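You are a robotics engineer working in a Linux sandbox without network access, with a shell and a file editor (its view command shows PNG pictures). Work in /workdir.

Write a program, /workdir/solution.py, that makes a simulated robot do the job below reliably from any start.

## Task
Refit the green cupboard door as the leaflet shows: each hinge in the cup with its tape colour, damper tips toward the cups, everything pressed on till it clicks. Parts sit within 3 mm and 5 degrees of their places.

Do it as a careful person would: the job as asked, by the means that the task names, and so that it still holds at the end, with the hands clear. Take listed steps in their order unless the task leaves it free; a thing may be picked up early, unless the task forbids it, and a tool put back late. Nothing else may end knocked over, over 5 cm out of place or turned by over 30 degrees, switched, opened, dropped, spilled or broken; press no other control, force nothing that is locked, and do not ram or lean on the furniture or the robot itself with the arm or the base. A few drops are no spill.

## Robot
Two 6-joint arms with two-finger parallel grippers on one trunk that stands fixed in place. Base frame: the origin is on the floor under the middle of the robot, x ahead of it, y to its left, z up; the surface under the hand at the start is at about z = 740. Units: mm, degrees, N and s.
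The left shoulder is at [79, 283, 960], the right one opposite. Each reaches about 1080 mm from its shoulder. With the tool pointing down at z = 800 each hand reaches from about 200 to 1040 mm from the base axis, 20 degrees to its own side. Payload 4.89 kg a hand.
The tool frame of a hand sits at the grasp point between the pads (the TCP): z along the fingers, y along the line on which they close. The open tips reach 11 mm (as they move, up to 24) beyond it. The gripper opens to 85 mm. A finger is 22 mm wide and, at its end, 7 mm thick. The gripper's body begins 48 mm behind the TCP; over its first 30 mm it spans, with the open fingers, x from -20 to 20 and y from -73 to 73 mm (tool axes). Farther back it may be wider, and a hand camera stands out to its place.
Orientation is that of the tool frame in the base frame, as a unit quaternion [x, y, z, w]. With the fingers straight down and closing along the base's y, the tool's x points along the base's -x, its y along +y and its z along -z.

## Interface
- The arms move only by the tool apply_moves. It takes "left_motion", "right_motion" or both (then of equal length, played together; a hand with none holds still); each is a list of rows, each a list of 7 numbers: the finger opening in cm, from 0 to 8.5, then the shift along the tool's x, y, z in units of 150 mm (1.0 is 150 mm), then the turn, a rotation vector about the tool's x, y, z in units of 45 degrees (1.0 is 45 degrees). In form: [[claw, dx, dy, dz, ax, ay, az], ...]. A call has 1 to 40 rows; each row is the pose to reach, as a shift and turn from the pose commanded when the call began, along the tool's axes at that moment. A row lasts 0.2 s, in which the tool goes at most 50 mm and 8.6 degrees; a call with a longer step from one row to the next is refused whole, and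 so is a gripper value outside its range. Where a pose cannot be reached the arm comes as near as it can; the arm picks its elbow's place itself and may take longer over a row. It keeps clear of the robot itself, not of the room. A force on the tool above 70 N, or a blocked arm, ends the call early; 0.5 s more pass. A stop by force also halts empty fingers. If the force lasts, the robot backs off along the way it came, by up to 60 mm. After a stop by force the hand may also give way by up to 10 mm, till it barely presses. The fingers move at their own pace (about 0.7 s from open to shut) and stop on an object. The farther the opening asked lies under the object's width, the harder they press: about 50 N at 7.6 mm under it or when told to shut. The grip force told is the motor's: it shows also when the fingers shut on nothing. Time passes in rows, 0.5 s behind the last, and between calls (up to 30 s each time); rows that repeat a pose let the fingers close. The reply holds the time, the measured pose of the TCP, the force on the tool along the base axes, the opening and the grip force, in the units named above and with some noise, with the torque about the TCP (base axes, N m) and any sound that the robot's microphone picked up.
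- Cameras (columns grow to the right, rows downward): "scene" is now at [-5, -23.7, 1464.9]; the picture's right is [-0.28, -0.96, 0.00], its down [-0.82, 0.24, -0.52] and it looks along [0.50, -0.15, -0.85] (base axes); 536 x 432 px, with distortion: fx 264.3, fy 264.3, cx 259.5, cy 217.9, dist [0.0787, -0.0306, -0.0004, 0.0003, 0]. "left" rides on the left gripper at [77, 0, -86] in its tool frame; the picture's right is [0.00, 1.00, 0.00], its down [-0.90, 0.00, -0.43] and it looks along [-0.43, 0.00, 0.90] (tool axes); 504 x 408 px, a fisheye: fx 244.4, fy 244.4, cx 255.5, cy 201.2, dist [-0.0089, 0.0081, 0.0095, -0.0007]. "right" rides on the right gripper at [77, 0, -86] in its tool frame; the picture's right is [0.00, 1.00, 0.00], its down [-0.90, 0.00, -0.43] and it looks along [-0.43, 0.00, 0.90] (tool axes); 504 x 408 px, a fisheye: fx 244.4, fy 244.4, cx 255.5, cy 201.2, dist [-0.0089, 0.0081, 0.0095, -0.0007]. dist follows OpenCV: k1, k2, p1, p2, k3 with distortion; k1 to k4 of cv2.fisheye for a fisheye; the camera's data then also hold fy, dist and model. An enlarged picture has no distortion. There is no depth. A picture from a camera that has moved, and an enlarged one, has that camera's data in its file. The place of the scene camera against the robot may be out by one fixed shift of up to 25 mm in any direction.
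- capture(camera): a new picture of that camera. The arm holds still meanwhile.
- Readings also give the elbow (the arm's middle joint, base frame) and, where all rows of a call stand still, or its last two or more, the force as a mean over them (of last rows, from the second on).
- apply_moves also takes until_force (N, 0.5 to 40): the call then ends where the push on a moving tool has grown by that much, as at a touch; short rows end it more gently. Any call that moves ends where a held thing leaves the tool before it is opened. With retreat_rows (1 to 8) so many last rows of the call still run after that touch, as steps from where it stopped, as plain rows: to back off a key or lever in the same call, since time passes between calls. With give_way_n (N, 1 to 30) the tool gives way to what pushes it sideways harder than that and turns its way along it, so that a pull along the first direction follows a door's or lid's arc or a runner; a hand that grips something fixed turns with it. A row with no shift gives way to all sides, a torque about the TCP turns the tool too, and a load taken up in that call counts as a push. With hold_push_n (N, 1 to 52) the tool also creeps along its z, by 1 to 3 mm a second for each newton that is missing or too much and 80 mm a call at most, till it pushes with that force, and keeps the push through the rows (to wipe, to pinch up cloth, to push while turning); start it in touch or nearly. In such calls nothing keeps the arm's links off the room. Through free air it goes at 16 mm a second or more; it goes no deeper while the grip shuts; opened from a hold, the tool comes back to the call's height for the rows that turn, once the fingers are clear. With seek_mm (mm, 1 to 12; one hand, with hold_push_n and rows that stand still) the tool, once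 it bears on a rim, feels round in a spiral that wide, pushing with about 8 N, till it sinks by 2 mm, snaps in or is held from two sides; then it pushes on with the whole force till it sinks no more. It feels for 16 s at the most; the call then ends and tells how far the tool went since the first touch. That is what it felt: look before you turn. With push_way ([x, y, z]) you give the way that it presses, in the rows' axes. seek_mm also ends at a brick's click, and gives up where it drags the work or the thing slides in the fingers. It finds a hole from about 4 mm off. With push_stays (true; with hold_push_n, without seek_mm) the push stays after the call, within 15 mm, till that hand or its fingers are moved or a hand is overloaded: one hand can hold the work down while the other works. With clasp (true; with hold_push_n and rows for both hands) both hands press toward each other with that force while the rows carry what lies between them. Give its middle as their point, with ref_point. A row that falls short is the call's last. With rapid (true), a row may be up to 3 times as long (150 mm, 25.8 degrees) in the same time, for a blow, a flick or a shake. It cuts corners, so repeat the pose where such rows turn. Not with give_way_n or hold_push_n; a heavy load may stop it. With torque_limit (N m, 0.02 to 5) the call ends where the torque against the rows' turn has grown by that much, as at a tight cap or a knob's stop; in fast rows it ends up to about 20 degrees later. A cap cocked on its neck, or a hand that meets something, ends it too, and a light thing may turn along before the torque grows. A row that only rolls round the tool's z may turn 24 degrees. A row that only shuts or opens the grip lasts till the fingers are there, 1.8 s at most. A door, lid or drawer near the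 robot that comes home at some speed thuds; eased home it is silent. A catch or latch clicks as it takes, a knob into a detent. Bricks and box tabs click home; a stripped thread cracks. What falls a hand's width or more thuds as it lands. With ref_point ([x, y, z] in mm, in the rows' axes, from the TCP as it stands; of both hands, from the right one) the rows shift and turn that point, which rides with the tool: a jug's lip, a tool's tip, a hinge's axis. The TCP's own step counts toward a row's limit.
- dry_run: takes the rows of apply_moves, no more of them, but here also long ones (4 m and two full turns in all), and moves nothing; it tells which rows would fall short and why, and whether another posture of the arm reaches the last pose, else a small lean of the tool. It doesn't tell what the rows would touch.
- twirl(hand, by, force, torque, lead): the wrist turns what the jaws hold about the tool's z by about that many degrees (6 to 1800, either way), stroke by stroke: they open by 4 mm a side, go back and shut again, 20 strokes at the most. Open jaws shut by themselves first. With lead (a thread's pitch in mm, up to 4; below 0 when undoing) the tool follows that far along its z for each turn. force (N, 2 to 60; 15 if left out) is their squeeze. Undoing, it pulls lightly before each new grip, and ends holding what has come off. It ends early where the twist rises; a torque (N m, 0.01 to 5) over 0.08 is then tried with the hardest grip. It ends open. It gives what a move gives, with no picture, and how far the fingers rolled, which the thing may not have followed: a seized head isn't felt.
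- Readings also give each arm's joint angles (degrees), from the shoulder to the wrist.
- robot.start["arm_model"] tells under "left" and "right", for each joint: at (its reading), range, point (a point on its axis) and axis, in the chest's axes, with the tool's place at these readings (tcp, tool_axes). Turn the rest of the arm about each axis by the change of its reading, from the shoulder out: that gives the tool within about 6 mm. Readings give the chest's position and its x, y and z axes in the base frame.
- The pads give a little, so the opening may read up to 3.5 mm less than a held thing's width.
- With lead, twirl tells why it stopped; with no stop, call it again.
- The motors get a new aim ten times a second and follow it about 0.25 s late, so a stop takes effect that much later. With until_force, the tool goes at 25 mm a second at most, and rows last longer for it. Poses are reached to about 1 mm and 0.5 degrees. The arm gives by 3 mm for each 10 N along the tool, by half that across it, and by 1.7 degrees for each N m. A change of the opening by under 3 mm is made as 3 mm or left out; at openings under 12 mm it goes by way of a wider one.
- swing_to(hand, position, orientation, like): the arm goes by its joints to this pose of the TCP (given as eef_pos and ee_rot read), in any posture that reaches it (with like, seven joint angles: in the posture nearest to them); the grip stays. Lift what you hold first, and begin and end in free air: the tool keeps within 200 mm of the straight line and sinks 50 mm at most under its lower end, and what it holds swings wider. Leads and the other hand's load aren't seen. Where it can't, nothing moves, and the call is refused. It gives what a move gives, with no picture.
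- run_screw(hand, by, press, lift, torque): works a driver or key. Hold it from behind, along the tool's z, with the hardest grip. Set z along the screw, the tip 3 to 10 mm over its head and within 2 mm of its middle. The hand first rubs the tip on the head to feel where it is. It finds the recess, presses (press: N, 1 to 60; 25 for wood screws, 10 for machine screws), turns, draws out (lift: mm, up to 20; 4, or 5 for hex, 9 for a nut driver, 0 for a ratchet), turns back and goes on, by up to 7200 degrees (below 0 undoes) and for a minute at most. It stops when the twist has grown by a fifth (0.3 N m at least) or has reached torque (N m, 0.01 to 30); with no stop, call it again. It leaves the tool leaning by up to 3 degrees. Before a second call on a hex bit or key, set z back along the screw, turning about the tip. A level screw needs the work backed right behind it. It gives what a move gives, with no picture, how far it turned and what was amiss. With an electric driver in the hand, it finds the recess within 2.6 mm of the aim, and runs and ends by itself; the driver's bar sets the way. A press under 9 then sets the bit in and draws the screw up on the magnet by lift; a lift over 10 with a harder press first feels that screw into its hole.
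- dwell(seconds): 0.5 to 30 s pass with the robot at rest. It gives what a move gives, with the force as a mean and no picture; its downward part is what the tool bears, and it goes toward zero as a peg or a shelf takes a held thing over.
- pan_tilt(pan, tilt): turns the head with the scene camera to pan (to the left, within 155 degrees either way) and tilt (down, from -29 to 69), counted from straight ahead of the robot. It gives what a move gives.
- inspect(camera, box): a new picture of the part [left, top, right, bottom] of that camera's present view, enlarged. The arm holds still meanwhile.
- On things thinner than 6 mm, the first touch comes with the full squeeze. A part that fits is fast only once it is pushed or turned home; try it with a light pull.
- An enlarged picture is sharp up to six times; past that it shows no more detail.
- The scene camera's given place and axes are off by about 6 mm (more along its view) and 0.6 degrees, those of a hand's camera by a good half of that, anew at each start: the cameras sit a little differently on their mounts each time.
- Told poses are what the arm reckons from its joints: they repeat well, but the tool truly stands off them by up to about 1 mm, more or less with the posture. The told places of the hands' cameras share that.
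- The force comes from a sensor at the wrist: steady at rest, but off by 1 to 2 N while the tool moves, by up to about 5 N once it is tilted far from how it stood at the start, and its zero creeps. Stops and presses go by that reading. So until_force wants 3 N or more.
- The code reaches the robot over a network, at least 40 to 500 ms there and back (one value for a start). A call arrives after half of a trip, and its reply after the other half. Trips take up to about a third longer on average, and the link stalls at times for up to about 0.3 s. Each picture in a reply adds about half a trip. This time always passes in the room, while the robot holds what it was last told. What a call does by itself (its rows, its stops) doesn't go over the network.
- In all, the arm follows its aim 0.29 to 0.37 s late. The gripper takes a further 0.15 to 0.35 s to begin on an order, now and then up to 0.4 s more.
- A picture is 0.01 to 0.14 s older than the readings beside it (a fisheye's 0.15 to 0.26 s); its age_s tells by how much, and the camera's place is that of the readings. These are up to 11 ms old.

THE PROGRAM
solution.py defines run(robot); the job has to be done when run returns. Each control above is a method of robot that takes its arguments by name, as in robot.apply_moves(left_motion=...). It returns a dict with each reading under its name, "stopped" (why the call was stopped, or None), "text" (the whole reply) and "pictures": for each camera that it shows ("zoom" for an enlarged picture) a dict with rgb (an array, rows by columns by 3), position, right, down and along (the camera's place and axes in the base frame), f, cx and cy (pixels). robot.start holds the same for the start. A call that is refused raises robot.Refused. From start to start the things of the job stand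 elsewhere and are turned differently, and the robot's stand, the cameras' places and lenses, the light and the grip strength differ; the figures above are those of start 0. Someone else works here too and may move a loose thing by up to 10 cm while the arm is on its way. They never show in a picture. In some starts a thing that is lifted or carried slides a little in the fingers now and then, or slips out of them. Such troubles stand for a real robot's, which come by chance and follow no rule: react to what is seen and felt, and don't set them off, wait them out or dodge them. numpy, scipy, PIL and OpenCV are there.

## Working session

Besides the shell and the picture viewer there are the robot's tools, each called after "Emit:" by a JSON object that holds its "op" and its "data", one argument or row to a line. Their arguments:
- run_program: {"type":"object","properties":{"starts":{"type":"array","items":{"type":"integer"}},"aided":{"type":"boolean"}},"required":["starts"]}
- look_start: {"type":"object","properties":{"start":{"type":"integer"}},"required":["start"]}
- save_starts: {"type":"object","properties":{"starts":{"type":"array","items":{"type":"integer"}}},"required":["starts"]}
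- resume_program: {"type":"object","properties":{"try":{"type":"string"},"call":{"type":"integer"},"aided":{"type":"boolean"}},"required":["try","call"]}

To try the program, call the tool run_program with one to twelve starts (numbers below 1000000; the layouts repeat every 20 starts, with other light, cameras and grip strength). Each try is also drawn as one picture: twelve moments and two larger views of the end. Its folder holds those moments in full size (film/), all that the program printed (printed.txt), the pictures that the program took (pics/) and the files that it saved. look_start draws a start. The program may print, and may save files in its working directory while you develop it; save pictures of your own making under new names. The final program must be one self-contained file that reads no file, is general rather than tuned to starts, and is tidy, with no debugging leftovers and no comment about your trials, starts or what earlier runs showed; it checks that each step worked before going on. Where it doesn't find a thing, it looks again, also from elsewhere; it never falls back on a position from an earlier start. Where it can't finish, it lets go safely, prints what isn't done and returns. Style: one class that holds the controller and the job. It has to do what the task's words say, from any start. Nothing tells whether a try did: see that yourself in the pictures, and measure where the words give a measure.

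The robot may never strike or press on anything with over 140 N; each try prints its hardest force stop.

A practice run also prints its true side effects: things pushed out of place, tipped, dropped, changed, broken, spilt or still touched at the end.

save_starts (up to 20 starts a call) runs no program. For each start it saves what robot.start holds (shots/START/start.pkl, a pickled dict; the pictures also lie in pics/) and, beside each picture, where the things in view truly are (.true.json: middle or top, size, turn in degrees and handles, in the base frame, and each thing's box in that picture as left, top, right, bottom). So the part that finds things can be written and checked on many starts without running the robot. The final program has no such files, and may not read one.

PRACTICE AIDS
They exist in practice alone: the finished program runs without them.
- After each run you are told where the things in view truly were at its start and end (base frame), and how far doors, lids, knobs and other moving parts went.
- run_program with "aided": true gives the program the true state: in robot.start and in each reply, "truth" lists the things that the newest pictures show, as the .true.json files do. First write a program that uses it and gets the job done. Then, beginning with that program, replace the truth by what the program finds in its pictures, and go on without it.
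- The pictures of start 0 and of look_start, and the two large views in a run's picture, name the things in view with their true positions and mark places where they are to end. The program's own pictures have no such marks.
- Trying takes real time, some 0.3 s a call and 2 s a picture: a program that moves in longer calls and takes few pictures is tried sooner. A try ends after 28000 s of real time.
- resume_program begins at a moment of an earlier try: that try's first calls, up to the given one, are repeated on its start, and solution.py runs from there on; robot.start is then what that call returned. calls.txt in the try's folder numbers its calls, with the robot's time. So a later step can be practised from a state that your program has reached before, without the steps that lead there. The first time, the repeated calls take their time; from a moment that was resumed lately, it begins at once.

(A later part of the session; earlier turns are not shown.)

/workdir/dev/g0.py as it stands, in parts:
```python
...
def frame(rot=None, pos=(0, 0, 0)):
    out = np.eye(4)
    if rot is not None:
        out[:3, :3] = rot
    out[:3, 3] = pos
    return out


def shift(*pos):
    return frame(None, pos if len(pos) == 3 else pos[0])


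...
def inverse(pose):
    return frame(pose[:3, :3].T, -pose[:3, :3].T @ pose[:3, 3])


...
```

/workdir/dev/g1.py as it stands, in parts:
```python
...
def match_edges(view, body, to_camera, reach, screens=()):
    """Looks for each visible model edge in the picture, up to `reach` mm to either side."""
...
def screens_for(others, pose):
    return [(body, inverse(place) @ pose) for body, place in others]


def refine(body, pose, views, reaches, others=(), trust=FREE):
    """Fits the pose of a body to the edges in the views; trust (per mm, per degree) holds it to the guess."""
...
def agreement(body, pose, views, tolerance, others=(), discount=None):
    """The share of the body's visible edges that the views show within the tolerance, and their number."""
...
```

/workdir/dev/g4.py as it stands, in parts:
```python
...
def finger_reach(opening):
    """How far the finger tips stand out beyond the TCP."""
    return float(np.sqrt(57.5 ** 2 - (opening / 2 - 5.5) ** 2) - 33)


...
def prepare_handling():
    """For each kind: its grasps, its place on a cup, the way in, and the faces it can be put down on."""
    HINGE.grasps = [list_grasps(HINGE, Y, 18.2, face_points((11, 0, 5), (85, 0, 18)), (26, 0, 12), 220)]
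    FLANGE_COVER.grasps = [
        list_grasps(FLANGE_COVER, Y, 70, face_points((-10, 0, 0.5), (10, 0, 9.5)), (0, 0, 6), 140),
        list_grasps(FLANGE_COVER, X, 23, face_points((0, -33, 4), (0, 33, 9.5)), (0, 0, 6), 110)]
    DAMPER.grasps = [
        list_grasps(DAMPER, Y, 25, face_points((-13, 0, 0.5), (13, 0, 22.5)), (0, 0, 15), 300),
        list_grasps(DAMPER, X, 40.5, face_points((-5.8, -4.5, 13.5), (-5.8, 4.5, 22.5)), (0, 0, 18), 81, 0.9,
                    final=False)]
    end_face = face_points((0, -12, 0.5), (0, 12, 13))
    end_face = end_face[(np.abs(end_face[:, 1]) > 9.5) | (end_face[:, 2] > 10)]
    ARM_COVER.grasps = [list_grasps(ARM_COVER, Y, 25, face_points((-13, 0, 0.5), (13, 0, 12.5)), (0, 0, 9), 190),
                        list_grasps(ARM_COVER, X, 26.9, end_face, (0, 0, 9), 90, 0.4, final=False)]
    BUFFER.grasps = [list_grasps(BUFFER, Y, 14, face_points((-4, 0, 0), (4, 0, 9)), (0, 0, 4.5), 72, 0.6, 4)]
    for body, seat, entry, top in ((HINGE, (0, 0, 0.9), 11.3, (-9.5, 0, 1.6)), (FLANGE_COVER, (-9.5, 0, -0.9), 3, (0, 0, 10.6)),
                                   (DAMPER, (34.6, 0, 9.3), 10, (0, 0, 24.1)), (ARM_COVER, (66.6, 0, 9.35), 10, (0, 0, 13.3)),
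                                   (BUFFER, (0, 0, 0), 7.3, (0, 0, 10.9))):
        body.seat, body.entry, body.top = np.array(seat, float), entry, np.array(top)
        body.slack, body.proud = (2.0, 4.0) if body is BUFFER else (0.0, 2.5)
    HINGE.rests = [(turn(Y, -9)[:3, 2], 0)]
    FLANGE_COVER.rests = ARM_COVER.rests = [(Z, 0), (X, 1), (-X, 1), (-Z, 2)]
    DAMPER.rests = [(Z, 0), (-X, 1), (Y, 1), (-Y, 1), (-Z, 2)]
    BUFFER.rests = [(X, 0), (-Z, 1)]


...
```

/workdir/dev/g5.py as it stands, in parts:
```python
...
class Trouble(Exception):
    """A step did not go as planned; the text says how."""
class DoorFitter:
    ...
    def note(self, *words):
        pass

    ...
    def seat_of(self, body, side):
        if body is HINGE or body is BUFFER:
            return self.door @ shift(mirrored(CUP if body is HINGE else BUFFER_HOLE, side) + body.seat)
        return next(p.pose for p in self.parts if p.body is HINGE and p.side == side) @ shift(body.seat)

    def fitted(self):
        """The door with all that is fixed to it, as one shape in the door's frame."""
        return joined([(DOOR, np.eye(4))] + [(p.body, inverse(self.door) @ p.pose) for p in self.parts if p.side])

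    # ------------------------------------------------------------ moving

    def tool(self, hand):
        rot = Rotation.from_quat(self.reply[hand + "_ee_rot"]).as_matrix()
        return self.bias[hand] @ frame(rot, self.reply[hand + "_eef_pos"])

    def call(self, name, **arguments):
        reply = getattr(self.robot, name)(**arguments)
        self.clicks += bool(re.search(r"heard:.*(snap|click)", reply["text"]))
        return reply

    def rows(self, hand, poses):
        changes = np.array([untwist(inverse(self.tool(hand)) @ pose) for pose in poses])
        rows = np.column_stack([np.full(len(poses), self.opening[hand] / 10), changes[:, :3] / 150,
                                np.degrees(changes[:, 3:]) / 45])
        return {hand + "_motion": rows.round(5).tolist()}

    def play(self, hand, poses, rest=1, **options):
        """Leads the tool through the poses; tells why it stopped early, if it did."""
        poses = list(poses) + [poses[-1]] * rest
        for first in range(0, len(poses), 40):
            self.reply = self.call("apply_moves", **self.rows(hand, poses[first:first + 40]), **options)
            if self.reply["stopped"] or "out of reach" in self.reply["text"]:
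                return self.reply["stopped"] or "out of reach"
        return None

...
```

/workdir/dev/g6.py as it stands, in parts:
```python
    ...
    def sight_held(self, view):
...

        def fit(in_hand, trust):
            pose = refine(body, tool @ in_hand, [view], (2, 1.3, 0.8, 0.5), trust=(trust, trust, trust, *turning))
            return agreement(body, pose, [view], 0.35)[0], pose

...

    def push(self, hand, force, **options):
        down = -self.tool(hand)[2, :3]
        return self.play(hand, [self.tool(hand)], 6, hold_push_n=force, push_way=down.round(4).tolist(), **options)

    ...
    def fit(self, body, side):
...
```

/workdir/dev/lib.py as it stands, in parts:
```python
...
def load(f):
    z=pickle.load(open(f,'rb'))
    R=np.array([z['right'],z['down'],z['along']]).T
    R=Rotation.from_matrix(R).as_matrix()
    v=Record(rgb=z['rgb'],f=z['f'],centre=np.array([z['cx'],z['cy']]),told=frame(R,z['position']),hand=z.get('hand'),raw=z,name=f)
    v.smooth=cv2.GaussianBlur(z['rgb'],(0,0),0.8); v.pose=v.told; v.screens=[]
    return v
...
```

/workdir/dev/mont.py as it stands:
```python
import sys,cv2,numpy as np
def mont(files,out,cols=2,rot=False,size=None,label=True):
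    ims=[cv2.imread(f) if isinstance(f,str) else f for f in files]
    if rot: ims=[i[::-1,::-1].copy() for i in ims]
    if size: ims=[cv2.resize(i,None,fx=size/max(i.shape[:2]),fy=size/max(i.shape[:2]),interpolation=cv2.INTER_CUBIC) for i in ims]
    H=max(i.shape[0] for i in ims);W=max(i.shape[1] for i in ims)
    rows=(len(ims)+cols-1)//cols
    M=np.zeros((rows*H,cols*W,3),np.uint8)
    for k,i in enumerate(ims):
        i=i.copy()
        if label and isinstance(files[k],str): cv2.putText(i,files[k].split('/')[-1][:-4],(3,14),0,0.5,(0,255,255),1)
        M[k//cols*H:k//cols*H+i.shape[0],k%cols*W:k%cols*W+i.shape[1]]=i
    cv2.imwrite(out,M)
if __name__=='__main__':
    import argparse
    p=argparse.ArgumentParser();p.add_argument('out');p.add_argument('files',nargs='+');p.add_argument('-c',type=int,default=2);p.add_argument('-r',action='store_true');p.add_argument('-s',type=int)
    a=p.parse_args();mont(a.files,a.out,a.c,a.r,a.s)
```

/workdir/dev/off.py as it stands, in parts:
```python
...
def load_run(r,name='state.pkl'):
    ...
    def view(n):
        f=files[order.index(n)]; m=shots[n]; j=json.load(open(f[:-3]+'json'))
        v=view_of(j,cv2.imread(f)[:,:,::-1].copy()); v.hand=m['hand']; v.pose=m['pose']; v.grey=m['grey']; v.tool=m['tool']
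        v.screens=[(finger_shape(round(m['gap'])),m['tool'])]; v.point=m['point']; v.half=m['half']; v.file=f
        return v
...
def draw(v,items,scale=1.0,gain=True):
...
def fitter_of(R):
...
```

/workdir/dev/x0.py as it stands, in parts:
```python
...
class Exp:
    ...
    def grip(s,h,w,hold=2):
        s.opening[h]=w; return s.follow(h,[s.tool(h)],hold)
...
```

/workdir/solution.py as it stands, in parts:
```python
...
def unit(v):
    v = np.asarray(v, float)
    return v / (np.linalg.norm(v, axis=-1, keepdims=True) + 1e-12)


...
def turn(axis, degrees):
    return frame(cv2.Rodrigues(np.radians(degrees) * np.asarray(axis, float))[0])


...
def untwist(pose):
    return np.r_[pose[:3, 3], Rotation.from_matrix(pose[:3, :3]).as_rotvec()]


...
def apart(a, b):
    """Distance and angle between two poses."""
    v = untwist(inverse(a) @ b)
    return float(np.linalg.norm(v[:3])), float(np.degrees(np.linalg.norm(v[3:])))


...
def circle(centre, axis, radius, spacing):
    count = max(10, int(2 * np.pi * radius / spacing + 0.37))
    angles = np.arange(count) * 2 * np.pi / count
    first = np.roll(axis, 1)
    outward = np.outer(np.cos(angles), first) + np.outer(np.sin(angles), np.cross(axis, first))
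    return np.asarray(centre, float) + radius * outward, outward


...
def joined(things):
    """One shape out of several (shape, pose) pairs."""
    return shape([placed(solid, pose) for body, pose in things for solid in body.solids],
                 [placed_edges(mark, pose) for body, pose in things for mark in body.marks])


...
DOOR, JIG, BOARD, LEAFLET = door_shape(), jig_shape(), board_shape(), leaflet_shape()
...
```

```bash
cd /workdir/runs/015_start20; awk '/plan flange cover -1/,/STATE 171/' log.txt | grep -v zoom | cut -c1-230 | head -60; grep -n '#220' log.txt | cut -c1-400; python3 -c "
import pickle
s=pickle.load(open('/workdir/shots/0/start.pkl','rb')); print(s['arm_model']['left']['range'])"
```

```text
  > plan flange cover -1 True cost 0.15 r w70 open82 tilt 9/0 tip [0.  0.  3.5] [462s]
#132 t672 apply r rows13 w82  [ 534.5 -494.4  801. ] F [ 0.2 -0.1  0.9] gap 82.4 0.1  
  > confirm flange cover 0.90 111.50 [ 0.05 -0.08 -0.05] 0.07 [467s]
#135 t677 apply r rows9 w82 {'until_force': 5} [ 538.7 -491.9  769.4] F [ 0.8 -0.2  1.2] gap 82.4 0.1  
#136 t679 apply r rows5 w82 {'until_force': 4} [ 539.  -490.6  764.7] F [ 0.5 -0.1  1.5] gap 82.4 0.1  
#137 t682 apply r rows6 w62  [ 538.9 -490.6  764.2] F [ 0.  -0.1  2.3] gap 69.9 65.2  
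#138 t684 apply r rows6 w62  [ 538.7 -490.8  785.9] F [ 0.4 -0.3  0.2] gap 69.9 65.8  
#140 t692 apply r rows30 w62  [ 502.6 -234.4  804.7] F [-0.6  0.1  0.6] gap 69.9 65.6  
  > held 0.76 [ 0.45  0.    0.33 -0.03 -0.02  0.04] [494s]
  > rival 0.85 [-0.94 -0.97  1.9  -0.03  2.81  0.05] [494s]
  > door 0.72 255.00 [ 1.19 -0.06 -0.11] 0.03 [497s]
#144 t696 apply r rows5 w62  [ 504.6 -233.   800.5] F [-0.4 -0.3  1.4] gap 69.9 65.4  
  > held 0.84 [-0.11  0.15 -0.12 -0.01 -0.98  0.03] [503s]
  > rival 0.85 [ 1.29  0.67 -1.48 -0.03 -3.5   0.02] [503s]
  > door 0.78 256.00 [ 0.9   0.03 -0.03] 0.04 [505s]
#147 t700 apply r rows5 w62  [ 504.7 -232.7  799.4] F [-3.7 -0.9 11.2] gap 69.9 66.1  
#148 t702 apply r rows4 w62  [ 504.4 -232.7  798.7] F [-3.8  0.4 24.4] gap 69.9 66.0  
  > over [0.49 0.58 9.82] [514s]
#149 t704 apply r rows15 w62 {'until_force': 7} [ 504.5 -232.8  797.7] F [-0.4  0.   1.7] gap 69.9 65.0 stopped in row 5 (right hand): TOUCH 
  > touch [0.41 0.47 8.83] 2 [519s]
#150 t711 apply r rows7 w62 {'hold_push_n': 12, 'seek_mm': 4} [ 501.5 -236.8  791.4] F [0.2 0.1 6.1] gap 69.9 65.7 stopped in row 7 (right hand): it sank and bears again, or is held from two sides; the commanded pose is now the me
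  > seek [-3.28 -3.15  2.55] 2 [540s]
#151 t714 apply r rows6 w78  [ 501.6 -236.5  790.4] F [0.2 0.1 0.7] gap 78.4 0.1  
#152 t717 apply r rows9 w78  [ 501.7 -237.7  828.6] F [0.3 0.9 0.4] gap 78.4 0.0  
  > door 0.70 360.00 [ 0.92  0.34 -0.01] 0.00 [549s]
  > offset 0.75 [-0.66 -1.92 -0.22] [-1.33 -1.36  0.96] [550s]
#156 t721 apply r rows5 w0  [ 502.3 -234.3  820.6] F [-0.3  0.   1. ] gap 0.0 53.4  
#157 t723 apply r rows5 w0  [ 502.3 -234.1  812.6] F [0.3 1.1 1.3] gap 0.0 53.4  
#158 t725 apply r rows12 w0 {'until_force': 4} [ 502.  -234.2  807.8] F [0.6 0.5 1.4] gap 0.0 54.4 stopped in row 6 (right hand): TOUCH 
  > tips touch [-0.53 -0.13  3.09] 3.09 [559s]
#159 t728 apply r rows7 w0 {'hold_push_n': 25} [ 502.7 -233.5  806. ] F [-5.6 -1.2 25.3] gap 0.0 56.7  heard: snap
  > tips push 25 1.29 3 [565s]
#160 t730 apply r rows7 w0 {'hold_push_n': 51} [ 502.8 -233.4  805.9] F [-11.3  -2.9  51.5] gap 0.0 57.7  
  > tips push 51 1.19 3 [572s]
#161 t733 apply r rows8 w0  [ 502.3 -234.7  816. ] F [0.1 0.6 0.9] gap 0.0 53.4  
#162 t736 apply r rows6 w0  [ 502.5 -233.8  834.9] F [-0.4  0.1  0.5] gap 0.0 54.2  
#164 t741 apply r rows17 w85  [ 502.2 -233.9  911. ] F [0.3 0.9 0.8] gap 85.2 0.1  
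#167 t746 apply r rows18 w85  [ 470.  -247.2  907.2] F [ 0.2 -0.3  1.8] gap 85.2 0.0  
#170 t753 apply r rows20 w85  [ 502.4 -234.3  911.4] F [-0.3  0.9  1.5] gap 85.2 0.0  
  > door 0.73 763.50 [1.2  0.78 0.28] 0.05 [601s]
  > offset 0.67 [-0.67 -0.4   0.49] [-0.39  0.07  0.82] [601s]
  > STATE 171 [601s]
261:#220 dry 28 left hand would fall short: row 27, 28 (row 27: joint 6 at its end (1 is at the shoulder); short by 1.0 mm and 133.0 degrees; anot
[[-170.0, 170.0], [-95.0, 112.0], [0.0, 0.0], [2.0, 164.0], [-66.0, 273.0], [-170.0, 170.0], [-175.0, 175.0]]
```

```bash
cd /workdir; grep -n -B3 '> held' runs/015_start20/log.txt | grep zoom | cut -c1-80; dev/o <<'EOF'
R=load_run('015_start20')
print(sorted(R.shots))
ims=[]
for n in (141,182,391+24,447+2):
    k=min(R.shots,key=lambda m:abs(m-n)); v=R.view(k); print(k,v.rgb.shape,v.f)
    ims.append(draw(v,[],1.0))
cv2.imwrite('/tmp/a.png',np.hstack([cv2.resize(i,(640,640)) for i in ims[:2]]))
EOF
```

```text
11-#11 zoom [558.65 -24.98 797.03] 76
114-#105 zoom [ 558.78 -234.98  796.77] 76
158-#141 zoom [ 502.95 -235.18  791.29] 47
164-#145 zoom [ 504.9  -234.94  788.95] 47
211-#184 zoom [502.5  -24.7  789.36] 47
321-#268 zoom [542.22 -24.29 812.89] 32
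419-#358 zoom [ 541.68 -234.39  813.02] 32
483-#416 zoom [ 579.29 -234.15  807.2 ] 25
528-#454 zoom [579.76 -23.96 806.53] 25
534-#458 zoom [579.08 -24.03 807.25] 25
585-#499 zoom [338.24  20.35 789.75] 21
651-#561 zoom [ 338.49 -278.92  789.97] 21
[3, 11, 12, 18, 19, 30, 33, 36, 41, 54, 57, 60, 75, 88, 91, 94, 97, 105, 106, 112, 113, 124, 127, 130, 133, 141, 142, 145, 146, 153, 154, 165, 168, 171, 176, 184, 185, 192, 193, 204, 207, 210, 213, 228, 249, 260, 268, 269, 275, 276, 341, 344, 347, 350, 358, 359, 365, 366, 377, 380, 383, 386, 399, 402, 405, 408, 416, 417, 423, 424, 435, 438, 441, 446, 454, 455, 458, 459, 465, 466, 477, 480, 483, 486, 491, 499, 500, 506, 507, 520, 523, 526, 531, 544, 547, 550, 553, 561, 562, 569, 570, 581, 584, 587]
141 (504, 504, 3) 763.4
184 (504, 504, 3) 778.3
416 (504, 504, 3) 1412.2
446 (504, 504, 3) 976.4
```

```bash
cd /workdir; dev/o <<'EOF'
R=load_run('015_start20')
ims=[draw(R.view(k),[],1.0) for k in (11,141,184,268,454,499)]
cv2.imwrite('/tmp/a.png',np.vstack([np.hstack(ims[:3]),np.hstack(ims[3:])]))
EOF
```

```text
(no output)
```

View /tmp/a.png

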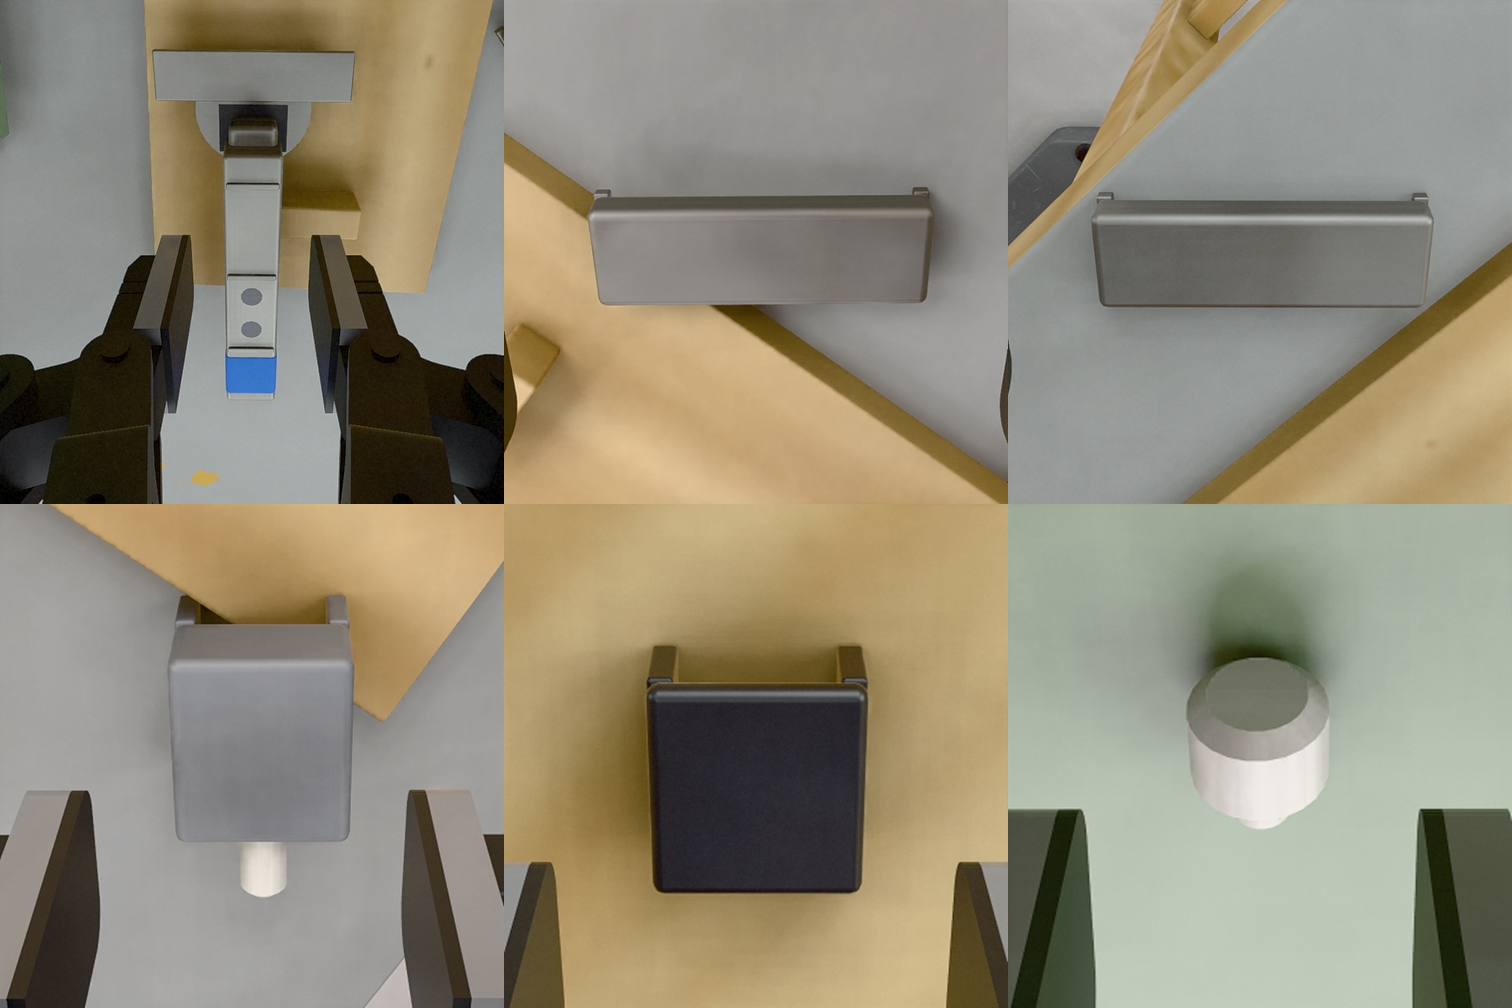

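```bash
cd /workdir; sed -i 's/    shots=d.get(.shots.,{}); order=sorted(shots)/    shots=d.get("shots",{}); order=sorted(shots); files=files[len(files)-len(order):] if order else files/' dev/off.py; ls runs/015_start20/pics | head -5;  dev/o <<'EOF'
R=load_run('015_start20')
ims=[draw(R.view(k),[],1.0) for k in (11,141,184,268,454,499)]
cv2.imwrite('/tmp/a.png',np.vstack([np.hstack(ims[:3]),np.hstack(ims[3:])]))
EOF
```

```text
172_zoom.json
172_zoom.png
175_zoom.json
175_zoom.png
184_zoom.json
```

View /tmp/a.png

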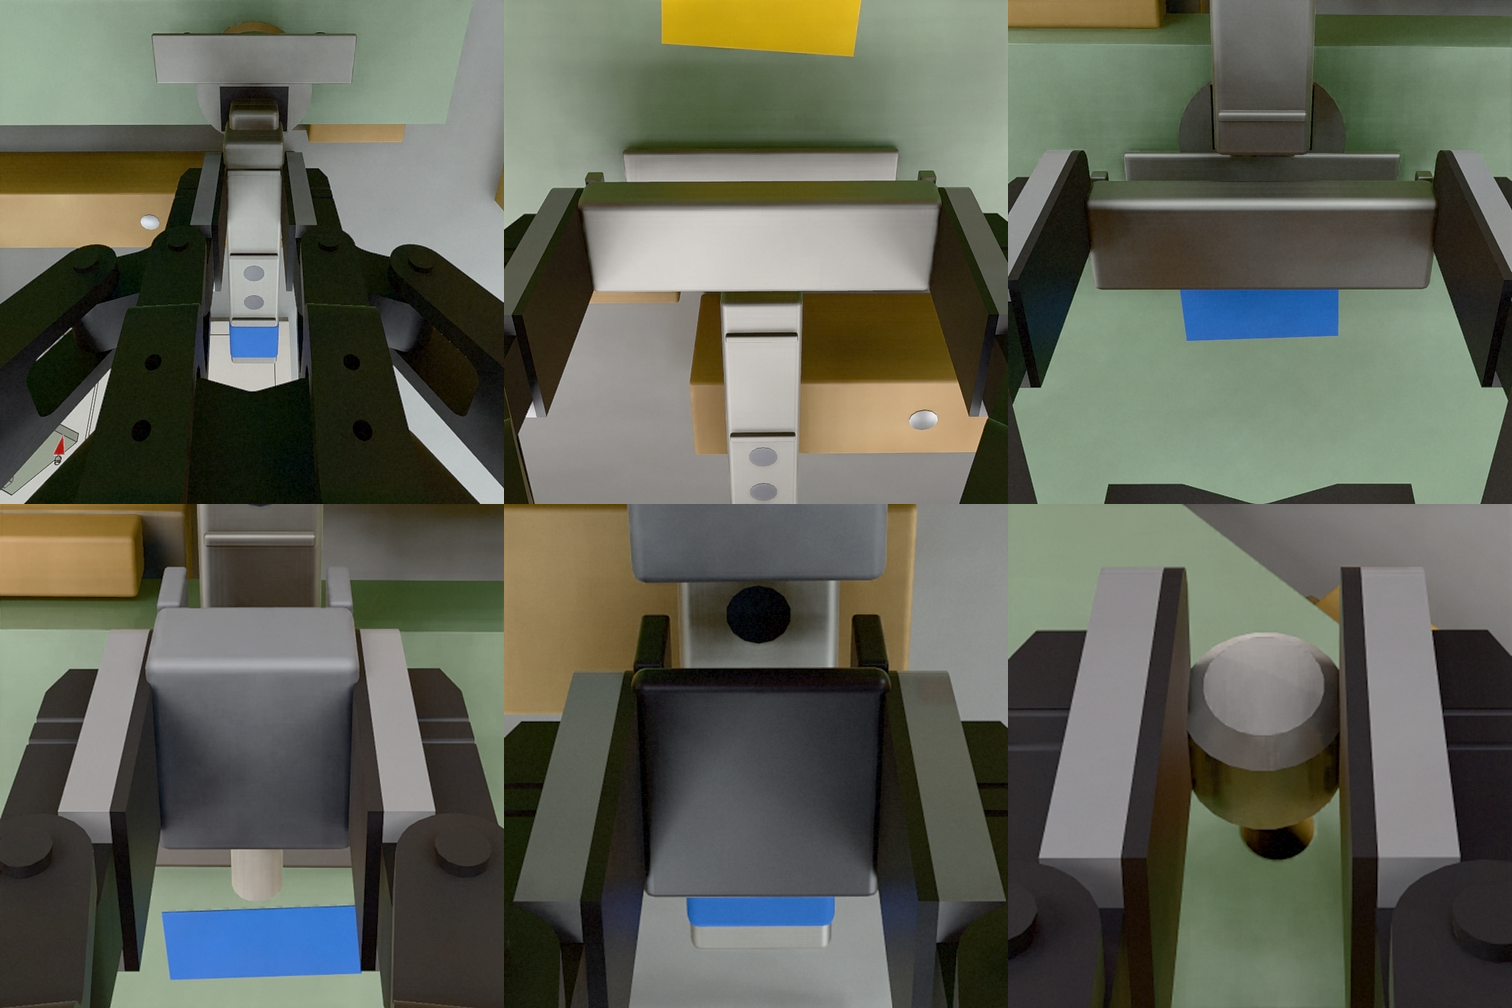

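```bash
cd /workdir; cat > /tmp/held.py <<'EOF'
def held_case(R,run,state,nview,kind,side):
    """part as lying (confirmed) and the tool at the grip, from the log"""
    lines=open(R.dir+'/log.txt').read().split('\n')
    return lines
EOF
dev/o <<'EOF'
R=load_run('015_start20')
e=fitter_of(R)
ims=[]
for n,flip in ((141,0),(184,0)):
    v=R.view(n); tool=v.tool
    # prior: from the zoom target
    seat=e.seat_of(FLANGE_COVER,-1 if n==141 else 1)
    pose=shift(v.point)@frame(seat[:3,:3])@shift(-FLANGE_COVER.centre)
    print('in tool',deg(inverse(tool)@pose))
    for tr in (2,0.3,0.05):
        p=refine(FLANGE_COVER,pose,[v],(2,1.3,.8,.5),trust=(tr,tr,tr,3,.2,3))
        print(tr,deg(inverse(pose)@p),agreement(FLANGE_COVER,p,[v],0.35))
    im=draw(v,[(FLANGE_COVER,pose)],3.0)
    ims.append(im[380:950,100:1450])
    m=match_edges(v,FLANGE_COVER,inverse(v.pose)@pose,1.0,screens_for(v.screens,pose))
    E=FLANGE_COVER.edges[m.index]
    key=[(o,tuple(np.round(r[3:12]).astype(int))) for o,r in zip(FLANGE_COVER.owner[m.index],E)]
    for k in sorted(set(key)):
        s=np.array([q==k for q in key]); print(k[0],'t',k[1][:3],'n',np.add(k[1][3:6],k[1][6:]),s.sum(),'soft',m.soft[s].mean(),'miss',np.median(m.miss[s]).round(2),'dir',m.normal[s].mean(0).round(1),'str',m.strength[s].mean().round(2))
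cv2.imwrite('/tmp/a.png',np.vstack(ims))
EOF
```

```text
in tool [  0.32  -0.05  20.78  -0.21 179.94   0.81]
2 [0.44 0.01 0.34 0.   0.28 0.  ] (np.float64(0.7710068006948827), np.float64(113.5))
0.3 [ 0.87  0.88 -0.05  0.   -0.41  0.01] (np.float64(0.8531367890299781), np.float64(101.5))
0.05 [ 0.92  0.87 -0.11  0.   -0.47  0.  ] (np.float64(0.8588679707988857), np.float64(101.5))
0 t (np.int64(0), np.int64(0), np.int64(1)) n [-1 -1  0] 2 soft 0.0 miss 0.36 dir [0.9 0.4] str 0.97
0 t (np.int64(0), np.int64(0), np.int64(1)) n [-1  1  0] 2 soft 0.0 miss -0.14 dir [ 0.9 -0.4] str 0.99
0 t (np.int64(0), np.int64(1), np.int64(0)) n [-1  0 -1] 33 soft 0.0 miss -0.65 dir [-0. -1.] str 0.98
0 t (np.int64(0), np.int64(1), np.int64(0)) n [-1  0  1] 33 soft 1.0 miss -0.21 dir [-0. -1.] str 0.53
0 t (np.int64(0), np.int64(1), np.int64(0)) n [1 0 1] 33 soft 0.0 miss -0.63 dir [-0. -1.] str 0.99
0 t (np.int64(1), np.int64(0), np.int64(0)) n [ 0 -1  1] 10 soft 0.0 miss 0.12 dir [ 1.  -0.2] str 0.85
0 t (np.int64(1), np.int64(0), np.int64(0)) n [0 1 1] 10 soft 0.0 miss -0.35 dir [1.  0.1] str 0.99
1 t (np.int64(0), np.int64(0), np.int64(1)) n [-1 -1  0] 1 soft 1.0 miss 0.39 dir [ 0.9 -0.4] str 0.98
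1 t (np.int64(0), np.int64(0), np.int64(1)) n [-1  1  0] 1 soft 0.0 miss 0.42 dir [ 0.9 -0.4] str 0.99
1 t (np.int64(0), np.int64(1), np.int64(0)) n [-1  0 -1] 1 soft 0.0 miss -0.18 dir [-0. -1.] str 0.99
1 t (np.int64(1), np.int64(0), np.int64(0)) n [ 0 -1 -1] 1 soft 0.0 miss 0.83 dir [1.  0.1] str 1.0
2 t (np.int64(0), np.int64(0), np.int64(1)) n [-1 -1  0] 1 soft 0.0 miss -0.01 dir [0.9 0.4] str 1.0
2 t (np.int64(0), np.int64(0), np.int64(1)) n [-1  1  0] 1 soft 1.0 miss 0.04 dir [0.9 0.4] str 0.98
2 t (np.int64(0), np.int64(1), np.int64(0)) n [-1  0 -1] 1 soft 0.0 miss -0.27 dir [-0. -1.] str 0.99
2 t (np.int64(1), np.int64(0), np.int64(0)) n [ 0  1 -1] 1 soft 0.0 miss -0.48 dir [ 1.  -0.1] str 0.99
in tool [  -9.19   -0.01   19.92 -179.84    0.07    0.47]
2 [-0.25  0.06  0.11 -0.01  1.54 -0.01] (np.float64(0.7834977688152395), np.float64(113.5))
0.3 [-1.18 -0.12 -0.84 -0.01  2.54 -0.02] (np.float64(0.8643250721945448), np.float64(107.5))
0.05 [-1.86  0.08 -1.53 -0.01  3.1  -0.02] (np.float64(0.8624688068601543), np.float64(113.5))
0 t (np.int64(0), np.int64(0), np.int64(1)) n [ 1 -1  0] 2 soft 0.0 miss -0.3 dir [ 0.9 -0.4] str 0.46
0 t (np.int64(0), np.int64(0), np.int64(1)) n [1 1 0] 2 soft 0.0 miss 0.7 dir [0.9 0.4] str 0.98
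0 t (np.int64(0), np.int64(1), np.int64(0)) n [ 1  0 -1] 33 soft 0.0 miss 0.05 dir [0. 1.] str 0.91
0 t (np.int64(0), np.int64(1), np.int64(0)) n [-1  0  1] 33 soft 0.0 miss 0.28 dir [0. 1.] str 0.99
0 t (np.int64(0), np.int64(1), np.int64(0)) n [1 0 1] 33 soft 1.0 miss -0.32 dir [0. 1.] str 0.98
0 t (np.int64(1), np.int64(0), np.int64(0)) n [ 0 -1  1] 10 soft 0.0 miss 0.54 dir [-1.  -0.1] str 0.83
0 t (np.int64(1), np.int64(0), np.int64(0)) n [0 1 1] 10 soft 0.0 miss -0.39 dir [-1.   0.1] str 0.92
1 t (np.int64(0), np.int64(0), np.int64(1)) n [ 1 -1  0] 1 soft 1.0 miss -0.3 dir [0.9 0.4] str 0.99
1 t (np.int64(0), np.int64(0), np.int64(1)) n [1 1 0] 1 soft 0.0 miss 0.67 dir [0.9 0.4] str 0.77
1 t (np.int64(0), np.int64(1), np.int64(0)) n [ 1  0 -1] 1 soft 0.0 miss -0.27 dir [0. 1.] str 0.98
1 t (np.int64(1), np.int64(0), np.int64(0)) n [ 0 -1 -1] 1 soft 0.0 miss 0.74 dir [-1.   0.1] str 1.0
2 t (np.int64(0), np.int64(0), np.int64(1)) n [ 1 -1  0] 1 soft 0.0 miss -0.0 dir [ 0.9 -0.4] str 0.99
2 t (np.int64(0), np.int64(0), np.int64(1)) n [1 1 0] 1 soft 1.0 miss -0.12 dir [ 0.9 -0.4] str 0.98
2 t (np.int64(0), np.int64(1), np.int64(0)) n [ 1  0 -1] 1 soft 0.0 miss -0.23 dir [0. 1.] str 0.99
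2 t (np.int64(1), np.int64(0), np.int64(0)) n [ 0  1 -1] 1 soft 0.0 miss 0.24 dir [-1.  -0.1] str 0.99
```

View /tmp/a.png

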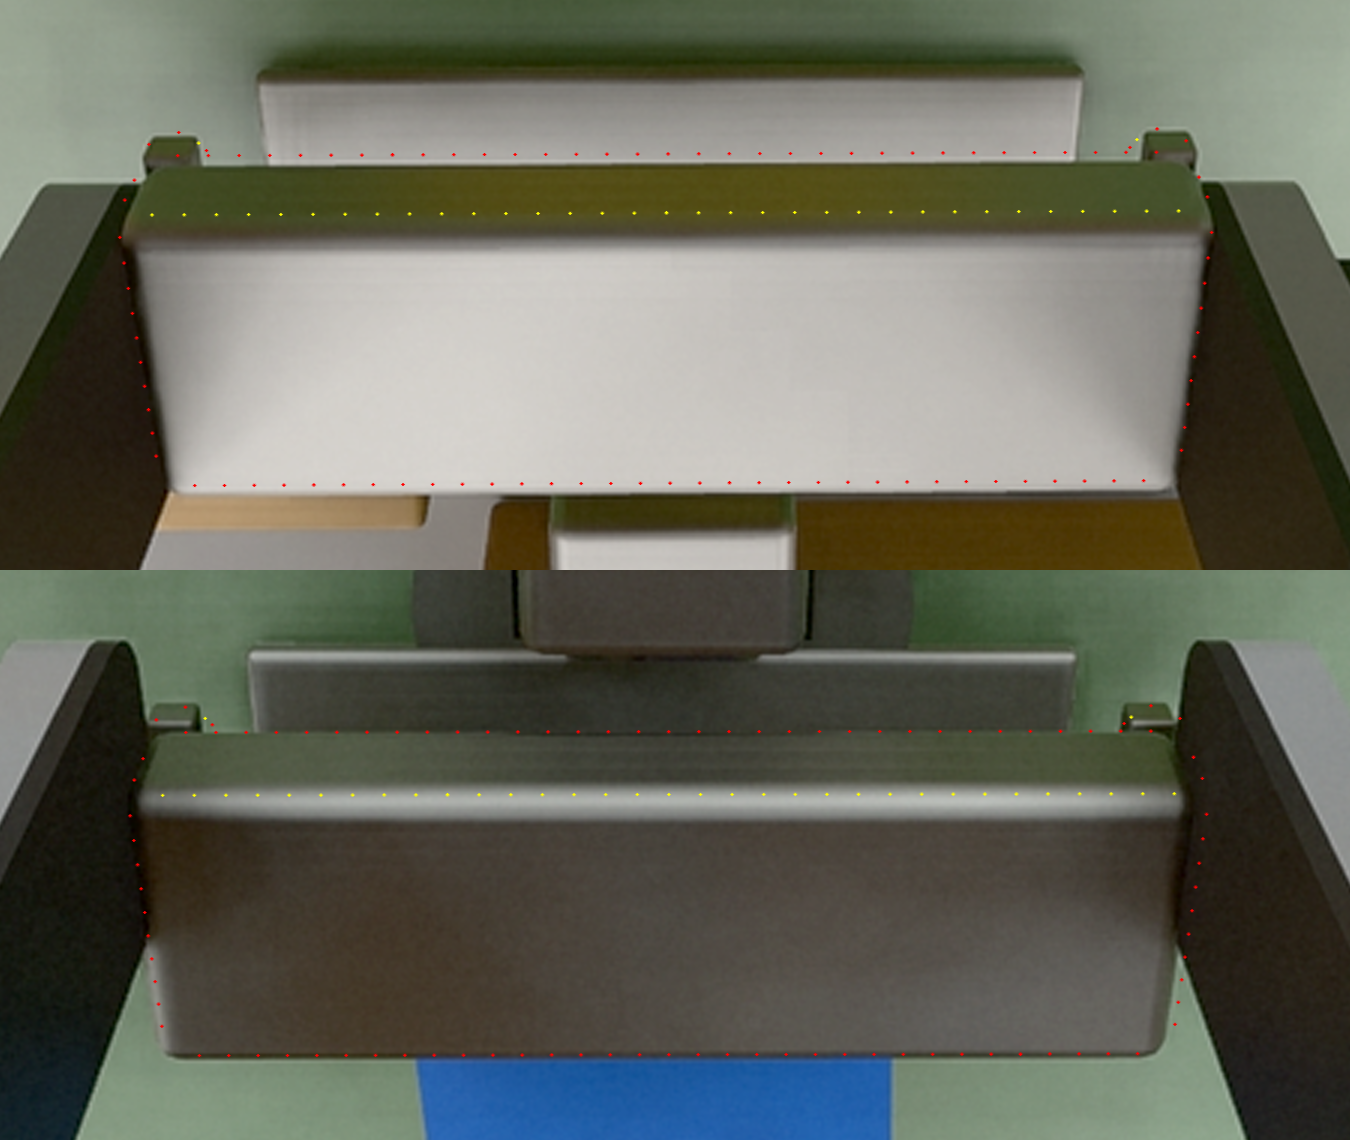

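```bash
cd /workdir; python3 - <<'EOF'
import re
def sub(f,a,b):
    s=open(f).read(); assert s.count(a)==1,(f,a,s.count(a)); open(f,'w').write(s.replace(a,b))
sub('dev/g5.py','''        changes = np.array([untwist(inverse(self.tool(hand)) @ pose) for pose in poses])
        rows =''','''        """The poses as rows for a call, with turns that run on smoothly past half a circle."""
        changes = np.array([untwist(inverse(self.tool(hand)) @ pose) for pose in poses])
        for before, now in zip(changes[:, 3:], changes[1:, 3:]):
            choices = now + 2 * np.pi * np.outer((0, -1, 1), unit(now))
            now[:] = min(choices, key=lambda choice: np.linalg.norm(choice - before))
        rows =''')
sub('dev/g5.py','''        for first in range(0, len(poses), 40):
            self.reply = self.call("apply_moves", **self.rows(hand, poses[first:first + 40]), **options)
            if self.reply["stopped"] or "out of reach" in self.reply["text"]:
                return self.reply["stopped"] or "out of reach"
''','''        while poses:
            count = next((k for k, p in enumerate(poses[:40]) if k and apart(self.tool(hand), p)[1] > 160), 40)
            self.reply = self.call("apply_moves", **self.rows(hand, poses[:count]), **options)
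            if self.reply["stopped"] or "out of reach" in self.reply["text"]:
                return self.reply["stopped"] or "out of reach"
            poses = poses[count:]
''')
sub('dev/g5.py','''    def fitted(self):
        """The door with all that is fixed to it, as one shape in the door's frame."""
        return joined([(DOOR, np.eye(4))] + [(p.body, inverse(self.door) @ p.pose) for p in self.parts if p.side])

''','')
sub('dev/g4.py','''(FLANGE_COVER, (-9.5, 0, -0.9), 3, (0, 0, 10.6)),
                                   (DAMPER, (34.6, 0, 9.3), 10, (0, 0, 24.1)), (ARM_COVER, (66.6, 0, 9.35), 10, (0, 0, 13.3)),
                                   (BUFFER, (0, 0, 0), 7.3, (0, 0, 10.9))):''','''(FLANGE_COVER, (-10.4, 0, -0.4), 12, (0, 0, 10.6)),
                                   (DAMPER, (34.4, 0, 9.6), 10, (0, 0, 24.1)), (ARM_COVER, (66.5, 0, 9.4), 10, (0, 0, 13.3)),
                                   (BUFFER, (0, 0, 0.3), 7.3, (0, 0, 10.9))):''')
s=open('dev/g6.py').read()
a=s.index('        def fit(in_hand, trust):'); b=s.index('    def push(')
s=s[:a]+'''        def fit(in_hand):
            pose = refine(body, tool @ in_hand, [view], (2, 1.3, 0.8, 0.5), trust=(0.5, 0.5, 0.5, *turning))
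            share = agreement(body, pose, [view], 0.35)[0]
            distance, angle = apart(tool @ part.in_hand @ shift(body.centre), pose @ shift(body.centre))
            return share - 0.02 * distance - 0.005 * angle, share, pose

        pivot = shift(0, 0, finger_reach(self.grip.width) - 6)
        slides = [pivot @ shift(x, 0, z) @ turn(Y, angle) @ inverse(pivot) @ part.in_hand
                  for x in (-6, -3, 0, 3, 6) for z in (-3, 0, 3, 6) for angle in (-14, -7, 0, 7, 14)]
        slides.sort(key=lambda in_hand: -agreement(body, tool @ in_hand, [view], 1.0)[0])
        _, share, pose = max(map(fit, [part.in_hand] + slides[:10]), key=lambda f: f[0])
        self.note("held", share, untwist(inverse(tool @ part.in_hand) @ pose) * np.repeat([1, 57.3], 3))
        if share < 0.4:
            raise Trouble(f"the {body.name} does not show as it should in the fingers")
        part.pose, part.in_hand = pose, inverse(tool) @ pose

'''+s[b:]
open('dev/g6.py','w').write(s)
EOF
cat > dev/b <<'EOF'
#!/bin/bash
cd /workdir; cat dev/g[0-6].py dev/dbg.py dev/${1:-e8}.py > solution.py; python3 -m py_compile solution.py && echo built
EOF
chmod +x dev/b; dev/b
```

```text
built
```

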